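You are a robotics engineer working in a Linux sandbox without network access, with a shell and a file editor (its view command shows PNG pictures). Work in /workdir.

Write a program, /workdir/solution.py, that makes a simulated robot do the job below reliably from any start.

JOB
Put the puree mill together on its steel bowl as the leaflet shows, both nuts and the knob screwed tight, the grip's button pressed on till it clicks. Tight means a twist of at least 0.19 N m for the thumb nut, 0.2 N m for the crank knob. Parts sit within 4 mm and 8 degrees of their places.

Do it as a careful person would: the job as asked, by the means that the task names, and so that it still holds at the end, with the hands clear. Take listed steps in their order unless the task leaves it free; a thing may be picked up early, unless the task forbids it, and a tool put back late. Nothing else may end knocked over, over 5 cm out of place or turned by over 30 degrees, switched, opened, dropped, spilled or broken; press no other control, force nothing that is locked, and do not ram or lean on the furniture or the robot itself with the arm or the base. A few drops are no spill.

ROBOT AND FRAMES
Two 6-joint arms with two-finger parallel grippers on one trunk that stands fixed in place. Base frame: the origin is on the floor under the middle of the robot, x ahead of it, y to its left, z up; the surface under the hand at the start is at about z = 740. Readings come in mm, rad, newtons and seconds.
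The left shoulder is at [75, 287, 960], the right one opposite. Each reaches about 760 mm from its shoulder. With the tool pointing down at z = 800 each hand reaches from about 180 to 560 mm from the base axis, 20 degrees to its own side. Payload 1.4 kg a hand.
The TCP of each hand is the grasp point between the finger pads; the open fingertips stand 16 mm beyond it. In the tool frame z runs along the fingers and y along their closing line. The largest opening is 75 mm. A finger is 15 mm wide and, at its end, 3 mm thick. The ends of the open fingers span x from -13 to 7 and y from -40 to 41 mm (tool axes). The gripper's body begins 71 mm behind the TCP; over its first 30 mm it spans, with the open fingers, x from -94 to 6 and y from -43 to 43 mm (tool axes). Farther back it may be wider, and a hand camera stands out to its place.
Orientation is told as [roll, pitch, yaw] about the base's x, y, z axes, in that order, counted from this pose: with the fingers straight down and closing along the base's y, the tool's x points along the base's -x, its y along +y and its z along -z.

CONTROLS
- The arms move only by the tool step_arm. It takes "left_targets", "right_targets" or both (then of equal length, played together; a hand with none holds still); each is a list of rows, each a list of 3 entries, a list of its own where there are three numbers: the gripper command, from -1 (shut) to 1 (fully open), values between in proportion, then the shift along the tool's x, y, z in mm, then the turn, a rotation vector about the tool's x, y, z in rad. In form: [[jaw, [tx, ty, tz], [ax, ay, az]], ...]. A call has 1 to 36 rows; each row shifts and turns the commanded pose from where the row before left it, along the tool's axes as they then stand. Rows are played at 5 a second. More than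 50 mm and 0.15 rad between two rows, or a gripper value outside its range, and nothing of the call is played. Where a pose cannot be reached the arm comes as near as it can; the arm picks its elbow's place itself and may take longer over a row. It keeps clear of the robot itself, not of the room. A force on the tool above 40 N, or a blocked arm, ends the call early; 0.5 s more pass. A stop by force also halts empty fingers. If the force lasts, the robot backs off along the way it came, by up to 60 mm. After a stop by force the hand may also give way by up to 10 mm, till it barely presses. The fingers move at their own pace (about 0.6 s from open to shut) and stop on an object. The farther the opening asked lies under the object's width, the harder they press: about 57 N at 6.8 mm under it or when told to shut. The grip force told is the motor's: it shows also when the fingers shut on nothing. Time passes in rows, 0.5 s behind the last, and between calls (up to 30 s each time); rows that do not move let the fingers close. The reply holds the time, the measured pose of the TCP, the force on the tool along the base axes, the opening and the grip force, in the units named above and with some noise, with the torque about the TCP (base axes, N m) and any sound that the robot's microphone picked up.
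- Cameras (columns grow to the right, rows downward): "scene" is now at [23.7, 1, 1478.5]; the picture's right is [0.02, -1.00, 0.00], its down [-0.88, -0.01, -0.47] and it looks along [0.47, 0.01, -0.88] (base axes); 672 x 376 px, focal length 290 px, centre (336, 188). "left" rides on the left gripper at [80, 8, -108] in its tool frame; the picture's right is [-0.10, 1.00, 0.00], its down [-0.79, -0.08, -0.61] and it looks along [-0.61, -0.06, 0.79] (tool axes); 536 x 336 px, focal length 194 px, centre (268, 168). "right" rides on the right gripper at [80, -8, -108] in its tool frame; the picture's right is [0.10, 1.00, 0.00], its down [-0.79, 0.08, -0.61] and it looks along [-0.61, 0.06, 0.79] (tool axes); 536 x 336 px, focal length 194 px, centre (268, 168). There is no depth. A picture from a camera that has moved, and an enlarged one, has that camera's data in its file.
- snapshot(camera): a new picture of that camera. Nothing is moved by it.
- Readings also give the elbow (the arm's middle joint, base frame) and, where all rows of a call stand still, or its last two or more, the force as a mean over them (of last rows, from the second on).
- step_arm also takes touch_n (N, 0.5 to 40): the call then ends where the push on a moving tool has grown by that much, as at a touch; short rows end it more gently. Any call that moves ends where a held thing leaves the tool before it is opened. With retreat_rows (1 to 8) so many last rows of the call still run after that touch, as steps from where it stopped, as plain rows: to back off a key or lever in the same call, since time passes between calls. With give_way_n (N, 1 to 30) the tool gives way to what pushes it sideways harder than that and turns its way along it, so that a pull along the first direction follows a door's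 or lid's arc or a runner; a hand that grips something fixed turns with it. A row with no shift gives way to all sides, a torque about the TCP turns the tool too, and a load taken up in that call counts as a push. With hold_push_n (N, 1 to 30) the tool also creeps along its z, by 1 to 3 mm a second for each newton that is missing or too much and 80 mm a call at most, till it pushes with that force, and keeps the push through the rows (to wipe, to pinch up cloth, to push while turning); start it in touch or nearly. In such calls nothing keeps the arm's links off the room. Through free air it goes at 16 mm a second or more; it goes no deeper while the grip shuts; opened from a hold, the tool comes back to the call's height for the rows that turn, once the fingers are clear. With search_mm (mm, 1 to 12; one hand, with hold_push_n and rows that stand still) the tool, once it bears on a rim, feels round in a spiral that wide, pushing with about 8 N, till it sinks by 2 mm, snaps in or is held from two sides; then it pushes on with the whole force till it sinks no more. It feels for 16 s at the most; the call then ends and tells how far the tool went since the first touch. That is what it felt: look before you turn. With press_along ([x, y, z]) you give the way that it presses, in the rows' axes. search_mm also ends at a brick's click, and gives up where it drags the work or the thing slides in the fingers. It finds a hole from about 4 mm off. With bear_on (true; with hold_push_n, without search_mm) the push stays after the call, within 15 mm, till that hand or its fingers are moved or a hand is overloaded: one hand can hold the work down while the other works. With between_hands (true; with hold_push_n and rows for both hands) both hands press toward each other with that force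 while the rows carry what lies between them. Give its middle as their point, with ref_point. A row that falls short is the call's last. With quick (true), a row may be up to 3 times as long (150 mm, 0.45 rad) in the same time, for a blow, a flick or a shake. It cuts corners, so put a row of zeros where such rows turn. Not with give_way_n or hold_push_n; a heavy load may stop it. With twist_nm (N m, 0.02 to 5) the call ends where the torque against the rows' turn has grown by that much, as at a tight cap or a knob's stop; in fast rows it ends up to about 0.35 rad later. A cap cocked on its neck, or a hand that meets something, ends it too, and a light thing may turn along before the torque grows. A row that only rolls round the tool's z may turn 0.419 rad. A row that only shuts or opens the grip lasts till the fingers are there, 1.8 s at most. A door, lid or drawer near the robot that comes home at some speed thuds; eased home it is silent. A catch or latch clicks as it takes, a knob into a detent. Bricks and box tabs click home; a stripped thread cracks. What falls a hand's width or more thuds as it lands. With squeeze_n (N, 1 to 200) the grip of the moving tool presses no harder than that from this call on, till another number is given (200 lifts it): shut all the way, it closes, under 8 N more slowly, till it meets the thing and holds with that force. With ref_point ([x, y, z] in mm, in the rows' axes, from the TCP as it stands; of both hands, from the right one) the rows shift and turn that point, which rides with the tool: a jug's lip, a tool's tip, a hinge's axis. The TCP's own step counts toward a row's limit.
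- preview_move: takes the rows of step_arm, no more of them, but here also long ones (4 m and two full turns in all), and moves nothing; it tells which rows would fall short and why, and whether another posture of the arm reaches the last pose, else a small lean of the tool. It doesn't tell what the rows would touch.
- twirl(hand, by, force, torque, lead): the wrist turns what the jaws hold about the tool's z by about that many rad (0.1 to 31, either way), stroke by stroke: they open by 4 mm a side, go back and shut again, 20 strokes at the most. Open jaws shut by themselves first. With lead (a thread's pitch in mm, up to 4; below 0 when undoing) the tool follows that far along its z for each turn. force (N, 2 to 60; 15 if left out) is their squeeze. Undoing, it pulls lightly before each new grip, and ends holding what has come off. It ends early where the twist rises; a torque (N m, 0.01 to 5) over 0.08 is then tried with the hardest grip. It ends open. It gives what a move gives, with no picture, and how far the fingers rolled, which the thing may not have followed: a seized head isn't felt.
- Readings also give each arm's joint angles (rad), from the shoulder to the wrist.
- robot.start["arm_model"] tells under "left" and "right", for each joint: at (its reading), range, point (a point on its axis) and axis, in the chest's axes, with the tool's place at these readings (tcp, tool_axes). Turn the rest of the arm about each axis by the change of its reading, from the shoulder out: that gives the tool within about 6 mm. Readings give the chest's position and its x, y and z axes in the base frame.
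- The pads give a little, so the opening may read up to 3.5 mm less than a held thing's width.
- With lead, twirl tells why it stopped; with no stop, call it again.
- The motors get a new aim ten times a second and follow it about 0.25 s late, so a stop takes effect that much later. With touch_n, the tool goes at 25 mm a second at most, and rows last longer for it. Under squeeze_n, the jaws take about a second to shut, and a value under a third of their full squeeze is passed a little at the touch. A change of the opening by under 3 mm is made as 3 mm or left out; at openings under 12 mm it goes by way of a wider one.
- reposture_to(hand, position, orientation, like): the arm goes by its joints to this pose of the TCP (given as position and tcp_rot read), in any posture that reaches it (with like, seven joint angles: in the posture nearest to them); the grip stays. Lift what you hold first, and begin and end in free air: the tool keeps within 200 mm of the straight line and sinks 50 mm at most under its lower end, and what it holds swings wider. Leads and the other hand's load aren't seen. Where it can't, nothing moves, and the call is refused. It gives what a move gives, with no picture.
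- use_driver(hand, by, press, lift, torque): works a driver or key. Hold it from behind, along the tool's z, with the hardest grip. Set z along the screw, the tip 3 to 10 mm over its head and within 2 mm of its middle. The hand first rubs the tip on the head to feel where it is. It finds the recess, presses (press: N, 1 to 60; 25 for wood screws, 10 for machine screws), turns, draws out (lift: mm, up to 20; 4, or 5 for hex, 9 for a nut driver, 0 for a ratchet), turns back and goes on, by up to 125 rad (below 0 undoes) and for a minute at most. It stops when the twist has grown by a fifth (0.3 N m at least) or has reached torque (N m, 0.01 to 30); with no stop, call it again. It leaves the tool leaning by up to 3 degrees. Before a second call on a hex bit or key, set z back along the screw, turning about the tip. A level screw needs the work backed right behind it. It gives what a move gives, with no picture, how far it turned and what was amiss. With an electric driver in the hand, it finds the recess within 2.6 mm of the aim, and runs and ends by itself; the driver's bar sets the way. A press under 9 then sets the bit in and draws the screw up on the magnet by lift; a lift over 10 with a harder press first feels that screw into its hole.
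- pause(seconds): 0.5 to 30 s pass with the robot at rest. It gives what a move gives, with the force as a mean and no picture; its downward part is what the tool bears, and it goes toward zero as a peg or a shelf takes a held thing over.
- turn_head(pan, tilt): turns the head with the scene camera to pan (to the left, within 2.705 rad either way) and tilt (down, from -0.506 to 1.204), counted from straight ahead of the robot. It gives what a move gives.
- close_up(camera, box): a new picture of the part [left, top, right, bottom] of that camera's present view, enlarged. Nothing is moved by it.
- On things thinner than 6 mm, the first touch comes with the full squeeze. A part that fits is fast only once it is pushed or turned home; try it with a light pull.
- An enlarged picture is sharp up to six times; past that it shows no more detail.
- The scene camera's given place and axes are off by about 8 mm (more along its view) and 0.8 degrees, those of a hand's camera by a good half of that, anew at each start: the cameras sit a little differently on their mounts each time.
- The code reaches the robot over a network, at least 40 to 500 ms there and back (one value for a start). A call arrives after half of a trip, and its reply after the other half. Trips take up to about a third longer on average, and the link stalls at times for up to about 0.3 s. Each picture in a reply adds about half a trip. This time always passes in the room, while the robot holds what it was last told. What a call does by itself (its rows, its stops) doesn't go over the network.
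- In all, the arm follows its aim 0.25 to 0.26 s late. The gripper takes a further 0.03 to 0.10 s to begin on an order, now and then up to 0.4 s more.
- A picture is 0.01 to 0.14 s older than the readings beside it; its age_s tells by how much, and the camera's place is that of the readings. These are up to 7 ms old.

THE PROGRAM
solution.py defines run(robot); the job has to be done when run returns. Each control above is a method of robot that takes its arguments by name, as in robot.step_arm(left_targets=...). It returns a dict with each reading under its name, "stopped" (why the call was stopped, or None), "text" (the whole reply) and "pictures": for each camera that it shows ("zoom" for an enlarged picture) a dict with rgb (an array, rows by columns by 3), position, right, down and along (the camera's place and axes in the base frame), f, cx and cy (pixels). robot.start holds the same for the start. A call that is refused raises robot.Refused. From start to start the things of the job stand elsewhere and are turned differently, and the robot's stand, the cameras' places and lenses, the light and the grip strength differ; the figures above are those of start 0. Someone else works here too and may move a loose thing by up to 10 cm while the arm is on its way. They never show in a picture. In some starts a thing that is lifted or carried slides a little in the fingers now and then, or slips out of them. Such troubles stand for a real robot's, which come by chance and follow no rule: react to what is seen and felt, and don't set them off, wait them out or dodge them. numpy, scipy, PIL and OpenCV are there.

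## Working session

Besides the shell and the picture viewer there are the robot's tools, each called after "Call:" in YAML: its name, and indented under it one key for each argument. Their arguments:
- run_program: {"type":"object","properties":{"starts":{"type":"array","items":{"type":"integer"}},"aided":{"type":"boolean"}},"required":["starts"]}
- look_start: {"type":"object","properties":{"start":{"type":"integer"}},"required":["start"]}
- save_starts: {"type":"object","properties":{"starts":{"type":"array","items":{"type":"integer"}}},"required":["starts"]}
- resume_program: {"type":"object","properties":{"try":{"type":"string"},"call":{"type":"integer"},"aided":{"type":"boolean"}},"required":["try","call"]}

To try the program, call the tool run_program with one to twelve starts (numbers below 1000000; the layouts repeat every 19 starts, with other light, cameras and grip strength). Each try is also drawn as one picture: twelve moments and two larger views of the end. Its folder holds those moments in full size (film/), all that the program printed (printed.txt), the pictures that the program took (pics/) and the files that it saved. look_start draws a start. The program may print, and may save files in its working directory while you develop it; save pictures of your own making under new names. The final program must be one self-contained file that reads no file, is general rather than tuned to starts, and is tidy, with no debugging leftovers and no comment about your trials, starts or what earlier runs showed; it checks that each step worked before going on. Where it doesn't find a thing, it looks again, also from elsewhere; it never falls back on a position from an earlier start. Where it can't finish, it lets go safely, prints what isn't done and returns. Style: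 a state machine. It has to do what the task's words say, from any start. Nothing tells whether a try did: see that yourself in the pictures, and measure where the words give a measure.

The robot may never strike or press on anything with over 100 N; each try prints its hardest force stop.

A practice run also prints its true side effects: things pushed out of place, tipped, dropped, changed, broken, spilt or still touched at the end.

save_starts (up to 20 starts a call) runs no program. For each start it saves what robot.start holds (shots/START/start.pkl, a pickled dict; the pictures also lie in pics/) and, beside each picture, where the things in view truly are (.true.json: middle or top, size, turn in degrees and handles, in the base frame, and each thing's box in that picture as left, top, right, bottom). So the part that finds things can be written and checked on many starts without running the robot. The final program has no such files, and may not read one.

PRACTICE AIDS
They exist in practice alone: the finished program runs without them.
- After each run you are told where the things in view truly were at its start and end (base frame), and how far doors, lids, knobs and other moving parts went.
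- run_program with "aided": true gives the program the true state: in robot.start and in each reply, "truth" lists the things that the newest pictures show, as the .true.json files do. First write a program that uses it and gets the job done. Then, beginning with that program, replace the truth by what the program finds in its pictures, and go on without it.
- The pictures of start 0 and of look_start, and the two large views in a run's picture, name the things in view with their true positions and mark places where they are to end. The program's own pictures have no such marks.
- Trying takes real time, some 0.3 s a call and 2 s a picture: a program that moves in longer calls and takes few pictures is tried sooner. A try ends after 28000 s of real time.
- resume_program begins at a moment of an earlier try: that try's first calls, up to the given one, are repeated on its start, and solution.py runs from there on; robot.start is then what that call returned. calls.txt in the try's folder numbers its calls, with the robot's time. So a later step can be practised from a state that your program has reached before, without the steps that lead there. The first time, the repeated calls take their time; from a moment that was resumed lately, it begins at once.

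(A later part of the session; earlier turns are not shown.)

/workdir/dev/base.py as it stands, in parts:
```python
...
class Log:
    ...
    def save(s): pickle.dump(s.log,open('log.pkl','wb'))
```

View /workdir/runs/064_start214/film.png

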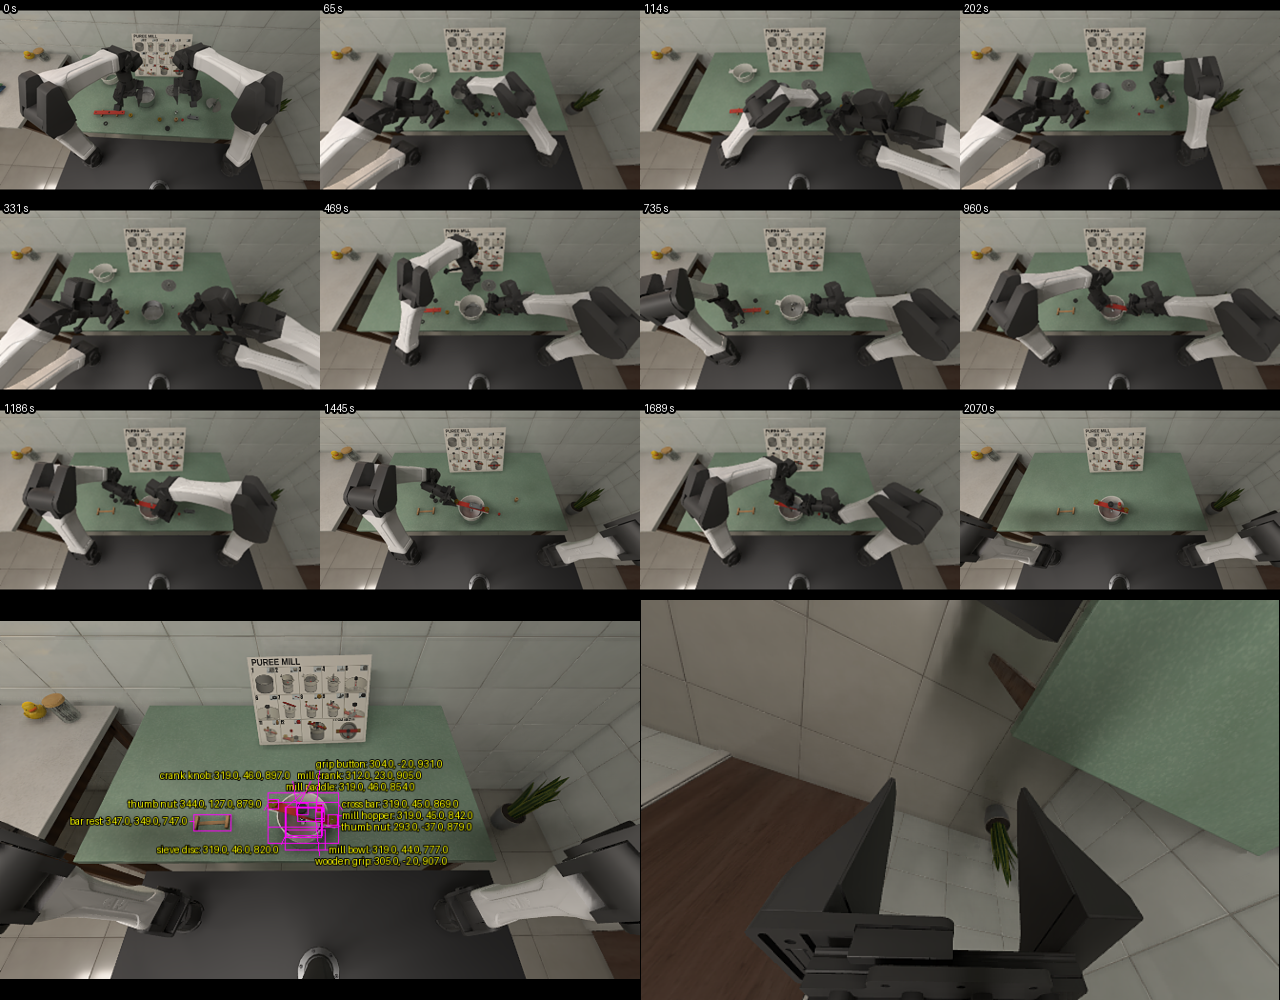

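View /workdir/runs/064_start216/film.png

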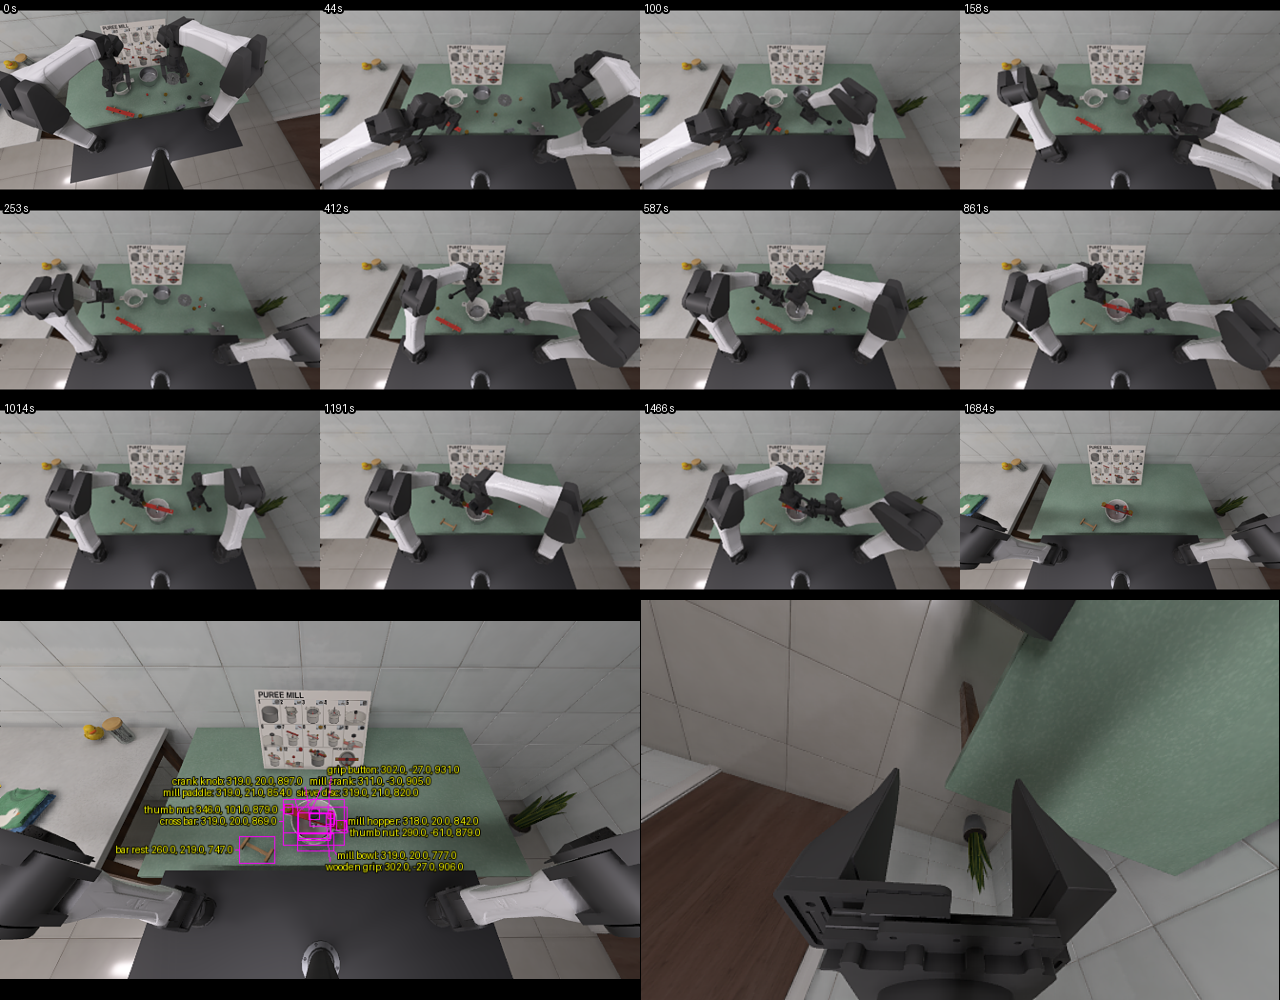

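Call:
run_program:
  starts: [217,218,219,220]

```text
start 217: the program ran to its end; ended at 1894 s after 933 calls; force stops 0; side effects: none; picture: runs/065_start217/film.png
truly, at the start (base frame, mm): mill bowl middle [582.0, -39.0, 777.0], turned 88.0 degrees; mill hopper middle [575.0, 214.0, 782.0], turned -84.0 degrees; sieve disc middle [475.0, -218.0, 757.0], turned 13.0 degrees; mill paddle middle [439.0, -437.0, 788.0], turned -174.0 degrees; mill spring middle [355.0, 202.0, 747.0], turned 113.0 degrees; thrust collar middle [326.0, 81.0, 743.0], turned 178.0 degrees; cross bar middle [385.0, 54.0, 757.0], turned -96.0 degrees; mill crank middle [596.0, -191.0, 767.0], turned -60.0 degrees; wooden grip middle [361.0, -318.0, 757.0], turned 154.0 degrees; thumb nut middle [325.0, -209.0, 747.0], turned 104.0 degrees; thumb nut middle [310.0, -41.0, 747.0], turned -65.0 degrees; crank knob middle [438.0, -86.0, 747.0], turned 72.0 degrees; grip button middle [329.0, -388.0, 747.0], turned 163.0 degrees; bar rest middle [385.0, 54.0, 747.0], turned -96.0 degrees
truly, at the end (base frame, mm): mill bowl middle [322.0, -80.0, 777.0], turned 123.0 degrees; mill hopper middle [321.0, -80.0, 842.0], turned -84.0 degrees; sieve disc middle [321.0, -80.0, 820.0], turned 98.0 degrees; mill paddle middle [321.0, -81.0, 854.0], turned -177.0 degrees; mill spring middle [320.0, -81.0, 852.0], turned 49.0 degrees; thrust collar middle [320.0, -81.0, 862.0], turned -162.0 degrees; cross bar middle [321.0, -81.0, 869.0], turned -84.0 degrees; mill crank middle [317.0, -57.0, 905.0], turned 98.0 degrees; wooden grip middle [313.0, -32.0, 907.0], turned 171.0 degrees; thumb nut middle [331.0, -166.0, 879.0], turned -101.0 degrees; thumb nut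 middle [312.0, 5.0, 879.0], turned 81.0 degrees; crank knob middle [321.0, -81.0, 897.0], turned -122.0 degrees; grip button middle [314.0, -31.0, 931.0], turned 172.0 degrees
The bowl is in place.
The hopper is in place.
The disc is in place.
The paddle is in place.
The spring is in place.
The collar is in place.
The bar is in place.
The left nut is tightened with 0.32 N m.
The left nut is in place.
The right nut is tightened with 0.35 N m.
The right nut is in place.
The crank is in place.
The knob is tightened with 0.31 N m.
The knob is in place.
The grip is in place.
The button clicked.
The button is in place.
The mill is assembled.

start 218: the program ran to its end; ended at 1745 s after 934 calls; force stops 0; side effects: none; picture: runs/065_start218/film.png
truly, at the start (base frame, mm): mill bowl middle [508.0, -63.0, 777.0], turned -83.0 degrees; mill hopper middle [531.0, 159.0, 782.0], turned 93.0 degrees; sieve disc middle [600.0, -257.0, 757.0], turned -115.0 degrees; mill paddle middle [546.0, -513.0, 788.0], turned 34.0 degrees; thrust collar middle [415.0, -379.0, 743.0], turned 46.0 degrees; cross bar middle [387.0, 138.0, 757.0], turned -90.0 degrees; mill crank middle [432.0, -246.0, 767.0], turned -158.0 degrees; wooden grip middle [322.0, -188.0, 757.0], turned -75.0 degrees; thumb nut middle [329.0, -81.0, 747.0], turned 9.0 degrees; crank knob middle [369.0, -18.0, 747.0], turned 31.0 degrees; grip button middle [381.0, -434.0, 747.0], turned -64.0 degrees; bar rest middle [387.0, 138.0, 747.0], turned -90.0 degrees
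truly, at the end (base frame, mm): mill bowl middle [335.0, -72.0, 777.0], turned -70.0 degrees; mill hopper middle [335.0, -72.0, 842.0], turned 98.0 degrees; sieve disc middle [334.0, -73.0, 820.0], turned -22.0 degrees; mill paddle middle [335.0, -74.0, 854.0], turned -179.0 degrees; mill spring middle [334.0, -74.0, 852.0], turned -69.0 degrees; thrust collar middle [335.0, -74.0, 862.0], turned 64.0 degrees; cross bar middle [335.0, -73.0, 869.0], turned -82.0 degrees; mill crank middle [332.0, -49.0, 905.0], turned 96.0 degrees; wooden grip middle [330.0, -24.0, 907.0], turned -98.0 degrees; thumb nut middle [347.0, -157.0, 879.0], turned 51.0 degrees; thumb nut middle [323.0, 13.0, 879.0], turned -115.0 degrees; crank knob middle [335.0, -73.0, 897.0], turned -155.0 degrees; grip button middle [329.0, -24.0, 931.0], turned -17.0 degrees
Setback: the spring is not seen where it was.
The bowl is in place.
The hopper is in place.
The disc is in place.
The paddle is in place.
Setback: the spring is not seen where it was.
The spring is in place.
The collar is in place.
The bar is in place.
The left nut is tightened with 0.34 N m.
The left nut is in place.
The right nut is tightened with 0.31 N m.
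The right nut is in place.
The crank is in place.
The knob is tightened with 0.35 N m.
The knob is in place.
The grip is in place.
The button clicked.
The button is in place.
The mill is assembled.

start 219: the program ran to its end; ended at 1829 s after 898 calls; force stops 0; side effects: none; picture: runs/065_start219/film.png
truly, at the start (base frame, mm): mill bowl middle [366.0, -78.0, 777.0], turned 15.0 degrees; mill hopper middle [458.0, 196.0, 782.0], turned -105.0 degrees; sieve disc middle [600.0, -425.0, 757.0], turned -70.0 degrees; mill paddle middle [350.0, -556.0, 788.0], turned 170.0 degrees; mill spring middle [226.0, -282.0, 747.0], turned -11.0 degrees; thrust collar middle [559.0, -143.0, 743.0], turned -48.0 degrees; cross bar middle [293.0, 125.0, 757.0], turned -84.0 degrees; mill crank middle [445.0, -289.0, 767.0], turned 34.0 degrees; wooden grip middle [390.0, -399.0, 757.0], turned 83.0 degrees; thumb nut middle [235.0, -154.0, 747.0], turned -121.0 degrees; thumb nut middle [288.0, -197.0, 747.0], turned 168.0 degrees; crank knob middle [336.0, -340.0, 747.0], turned 156.0 degrees; grip button middle [219.0, -340.0, 747.0], turned -30.0 degrees; bar rest middle [293.0, 125.0, 747.0], turned -84.0 degrees
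truly, at the end (base frame, mm): mill bowl middle [313.0, -15.0, 777.0], turned 31.0 degrees; mill hopper middle [313.0, -16.0, 842.0], turned 105.0 degrees; sieve disc middle [313.0, -17.0, 820.0], turned 46.0 degrees; mill paddle middle [313.0, -17.0, 854.0], turned -171.0 degrees; mill spring middle [312.0, -18.0, 852.0], turned 67.0 degrees; thrust collar middle [312.0, -17.0, 862.0], turned -58.0 degrees; cross bar middle [313.0, -17.0, 869.0], turned -75.0 degrees; mill crank middle [307.0, 6.0, 905.0], turned 104.0 degrees; wooden grip middle [300.0, 31.0, 906.0], turned 141.0 degrees; thumb nut middle [290.0, 67.0, 879.0], turned 89.0 degrees; thumb nut middle [335.0, -99.0, 879.0], turned -65.0 degrees; crank knob middle [313.0, -17.0, 897.0], turned 26.0 degrees; grip button middle [300.0, 32.0, 931.0], turned 12.0 degrees
The bowl is in place.
The hopper is in place.
The disc is in place.
The paddle is in place.
The spring is in place.
The collar is in place.
The bar is in place.
The left nut is tightened with 0.34 N m.
The left nut is in place.
The right nut is tightened with 0.35 N m.
The right nut is in place.
The crank is in place.
The knob is tightened with 0.46 N m.
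The knob is in place.
The grip is in place.
The button clicked.
The button is in place.
The mill is assembled.

start 220: the program ran to its end; ended at 1633 s after 832 calls; force stops 0; side effects: none; picture: runs/065_start220/film.png
truly, at the start (base frame, mm): mill bowl middle [495.0, 4.0, 777.0], turned 169.0 degrees; mill hopper middle [470.0, 288.0, 782.0], turned 111.0 degrees; sieve disc middle [512.0, -176.0, 757.0], turned 77.0 degrees; mill paddle middle [545.0, -333.0, 788.0], turned -108.0 degrees; mill spring middle [312.0, -243.0, 747.0], turned -119.0 degrees; thrust collar middle [209.0, 110.0, 743.0], turned 157.0 degrees; cross bar middle [310.0, 270.0, 757.0], turned -97.0 degrees; mill crank middle [249.0, -102.0, 767.0], turned 176.0 degrees; wooden grip middle [227.0, 8.0, 757.0], turned -43.0 degrees; thumb nut middle [261.0, 111.0, 747.0], turned 96.0 degrees; thumb nut middle [339.0, -85.0, 747.0], turned -111.0 degrees; crank knob middle [337.0, -1.0, 747.0], turned -151.0 degrees; grip button middle [358.0, -159.0, 747.0], turned -147.0 degrees; bar rest middle [310.0, 270.0, 747.0], turned -97.0 degrees; leaflet middle [718.0, -11.0, 873.0], turned -86.0 degrees
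truly, at the end (base frame, mm): mill bowl middle [321.0, 17.0, 777.0], turned 162.0 degrees; mill hopper middle [321.0, 17.0, 842.0], turned 71.0 degrees; sieve disc middle [322.0, 18.0, 820.0], turned 127.0 degrees; mill paddle middle [322.0, 18.0, 854.0], turned -25.0 degrees; mill spring middle [323.0, 17.0, 852.0], turned -105.0 degrees; thrust collar middle [323.0, 17.0, 862.0], turned -123.0 degrees; cross bar middle [322.0, 17.0, 869.0], turned 71.0 degrees; mill crank middle [314.0, -6.0, 905.0], turned -110.0 degrees; wooden grip middle [305.0, -31.0, 906.0], turned 18.0 degrees; thumb nut middle [350.0, 98.0, 879.0], turned -92.0 degrees; thumb nut middle [293.0, -64.0, 879.0], turned -24.0 degrees; crank knob middle [322.0, 17.0, 897.0], turned -141.0 degrees; grip button middle [305.0, -30.0, 931.0], turned -99.0 degrees; bar rest middle [310.0, 270.0, 747.0], turned -97.0 degrees
The bowl is in place.
The hopper is in place.
The disc is in place.
The paddle is in place.
The spring is in place.
The collar is in place.
The bar is in place.
The left nut is tightened with 0.39 N m.
The left nut is in place.
The right nut is tightened with 0.36 N m.
The right nut is in place.
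The crank is in place.
The knob is tightened with 0.35 N m.
The knob is in place.
The grip is in place.
The button clicked.
The button is in place.
The mill is assembled.
```

```bash
cd /workdir; ls runs/065_start217 runs/065_start217/film; head -5 runs/065_start217/calls.txt | cut -c1-300
for d in runs/063_* runs/064_* runs/065_*; do echo "== $d"; grep -i "setback\|not done\|isn't" $d/printed.txt | cut -c1-160; grep -i -n "thud\|crack\|left the tool\|blocked" $d/calls.txt | cut -c1-220; done
cmp solution.py dev/solution_063.py && echo unchanged; grep -n "open(\|pickle\|truth\|imwrite\|\.save(\|sleep" solution.py | head
```

```text
runs/065_start217:
calls.txt
film
film.png
pics
printed.txt
solution.py

runs/065_start217/film:
00_0s.png
01_47s.png
02_121s.png
03_175s.png
04_297s.png
05_428s.png
06_663s.png
07_939s.png
08_1164s.png
09_1366s.png
10_1684s.png
11_1894s.png
1 3.1 s step_arm
2 6.6 s step_arm
3 7.9 s turn_head
4 8.1 s snapshot
5 8.4 s close_up
== runs/063_start209
== runs/063_start210
Setback: the left nut is not seen where it was.
== runs/063_start211
Setback: the right arm stopped: stopped in row 5 (right hand): the held thing left the tool; the commanded pose is now the measured one.
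== runs/063_start212
Setback: the left nut is not seen where it was.
== runs/064_start213
Setback: the spring is not seen where it was.
Setback: the spring is not seen where it was.
== runs/064_start214
Setback: the left arm stopped: stopped in row 6 (left hand): the held thing left the tool; the commanded pose is now the measured one.
Setback: the crank is not home.
== runs/064_start215
== runs/064_start216
Setback: the right arm finds no free way.
== runs/065_start217
== runs/065_start218
Setback: the spring is not seen where it was.
Setback: the spring is not seen where it was.
== runs/065_start219
== runs/065_start220
unchanged
```

```bash
cd /workdir; python3 - <<'E'
import glob,os
from PIL import Image, ImageDraw
ds=sorted(glob.glob('runs/06[345]_*'))
W,H=400,330
m=Image.new('RGB',(W*4,H*3))
for i,d in enumerate(ds):
    fs=sorted(glob.glob(d+'/film/*'))
    if i==0: print([(os.path.basename(f),Image.open(f).size) for f in fs if f.endswith(('png','jpg'))])
    f=[f for f in fs if f.endswith(('png','jpg'))][11]
    im=Image.open(f).convert('RGB'); w,h=im.size
    c=im.crop((int(w*.27),int(h*.22),int(w*.70),int(h*.80))).resize((W,H),Image.LANCZOS)
    ImageDraw.Draw(c).text((4,4),d[-8:],fill=(255,255,0))
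    m.paste(c,((i%4)*W,(i//4)*H))
m.save('dev/ends_final.png')
E
```

```text
[('00_0s.png', (640, 400)), ('01_47s.png', (640, 400)), ('02_111s.png', (640, 400)), ('03_173s.png', (640, 400)), ('04_251s.png', (640, 400)), ('05_408s.png', (640, 400)), ('06_565s.png', (640, 400)), ('07_875s.png', (640, 400)), ('08_1029s.png', (640, 400)), ('09_1206s.png', (640, 400)), ('10_1488s.png', (640, 400)), ('11_1667s.png', (640, 400))]
```

View /workdir/dev/ends_final.png

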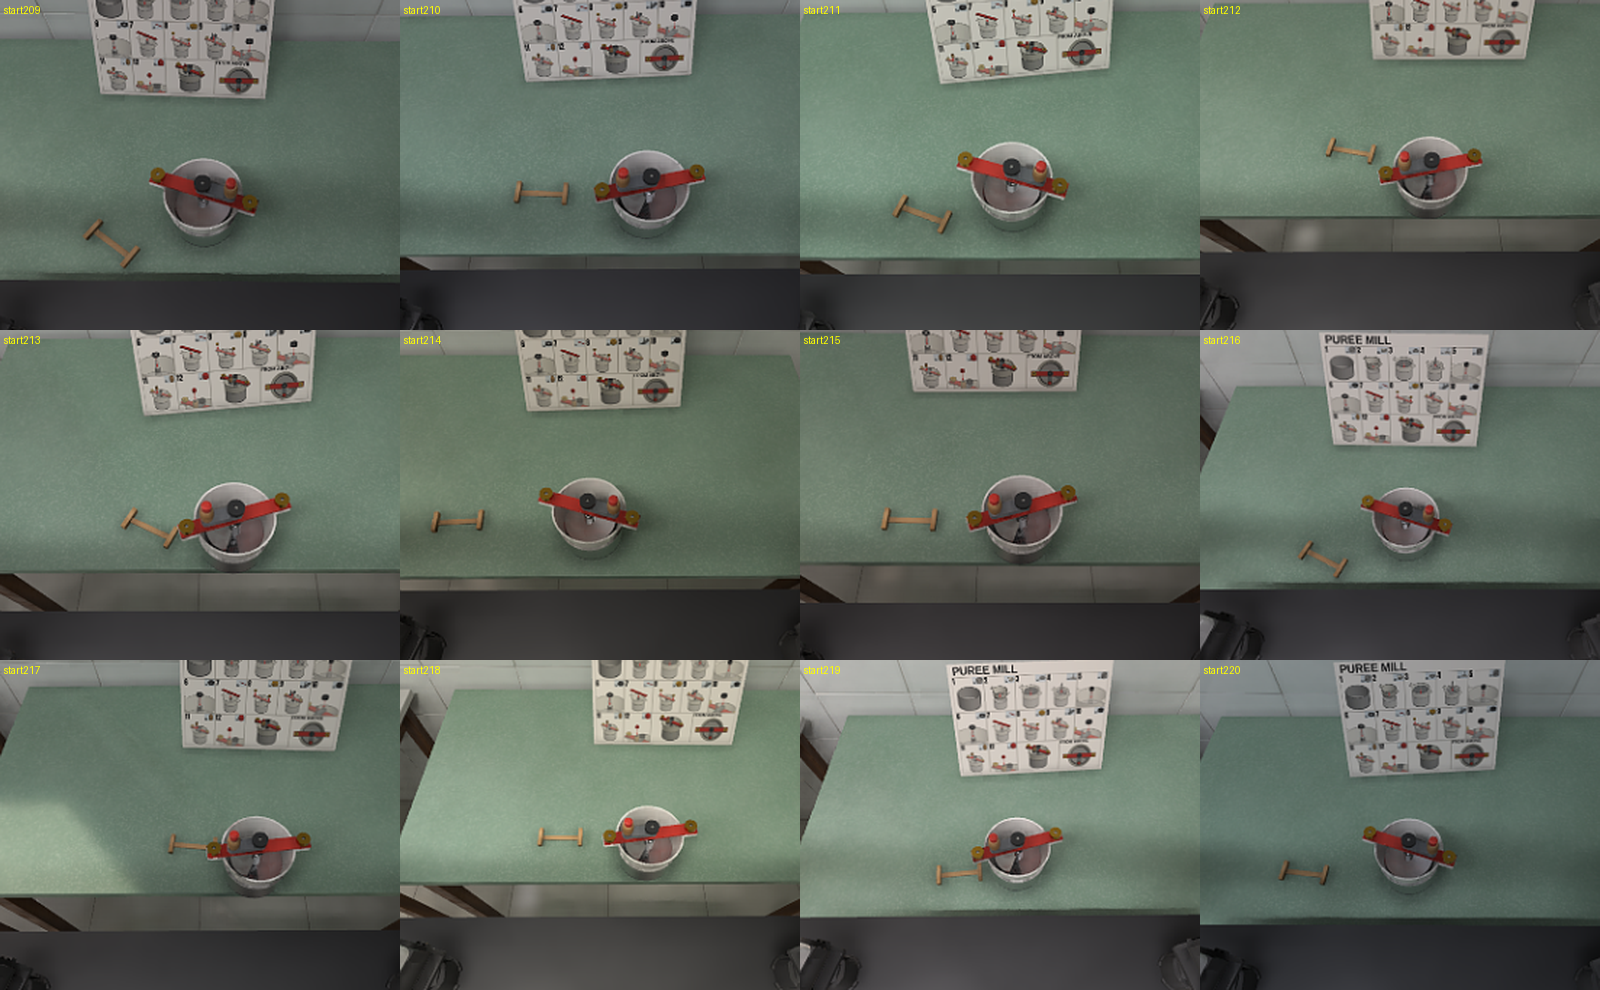

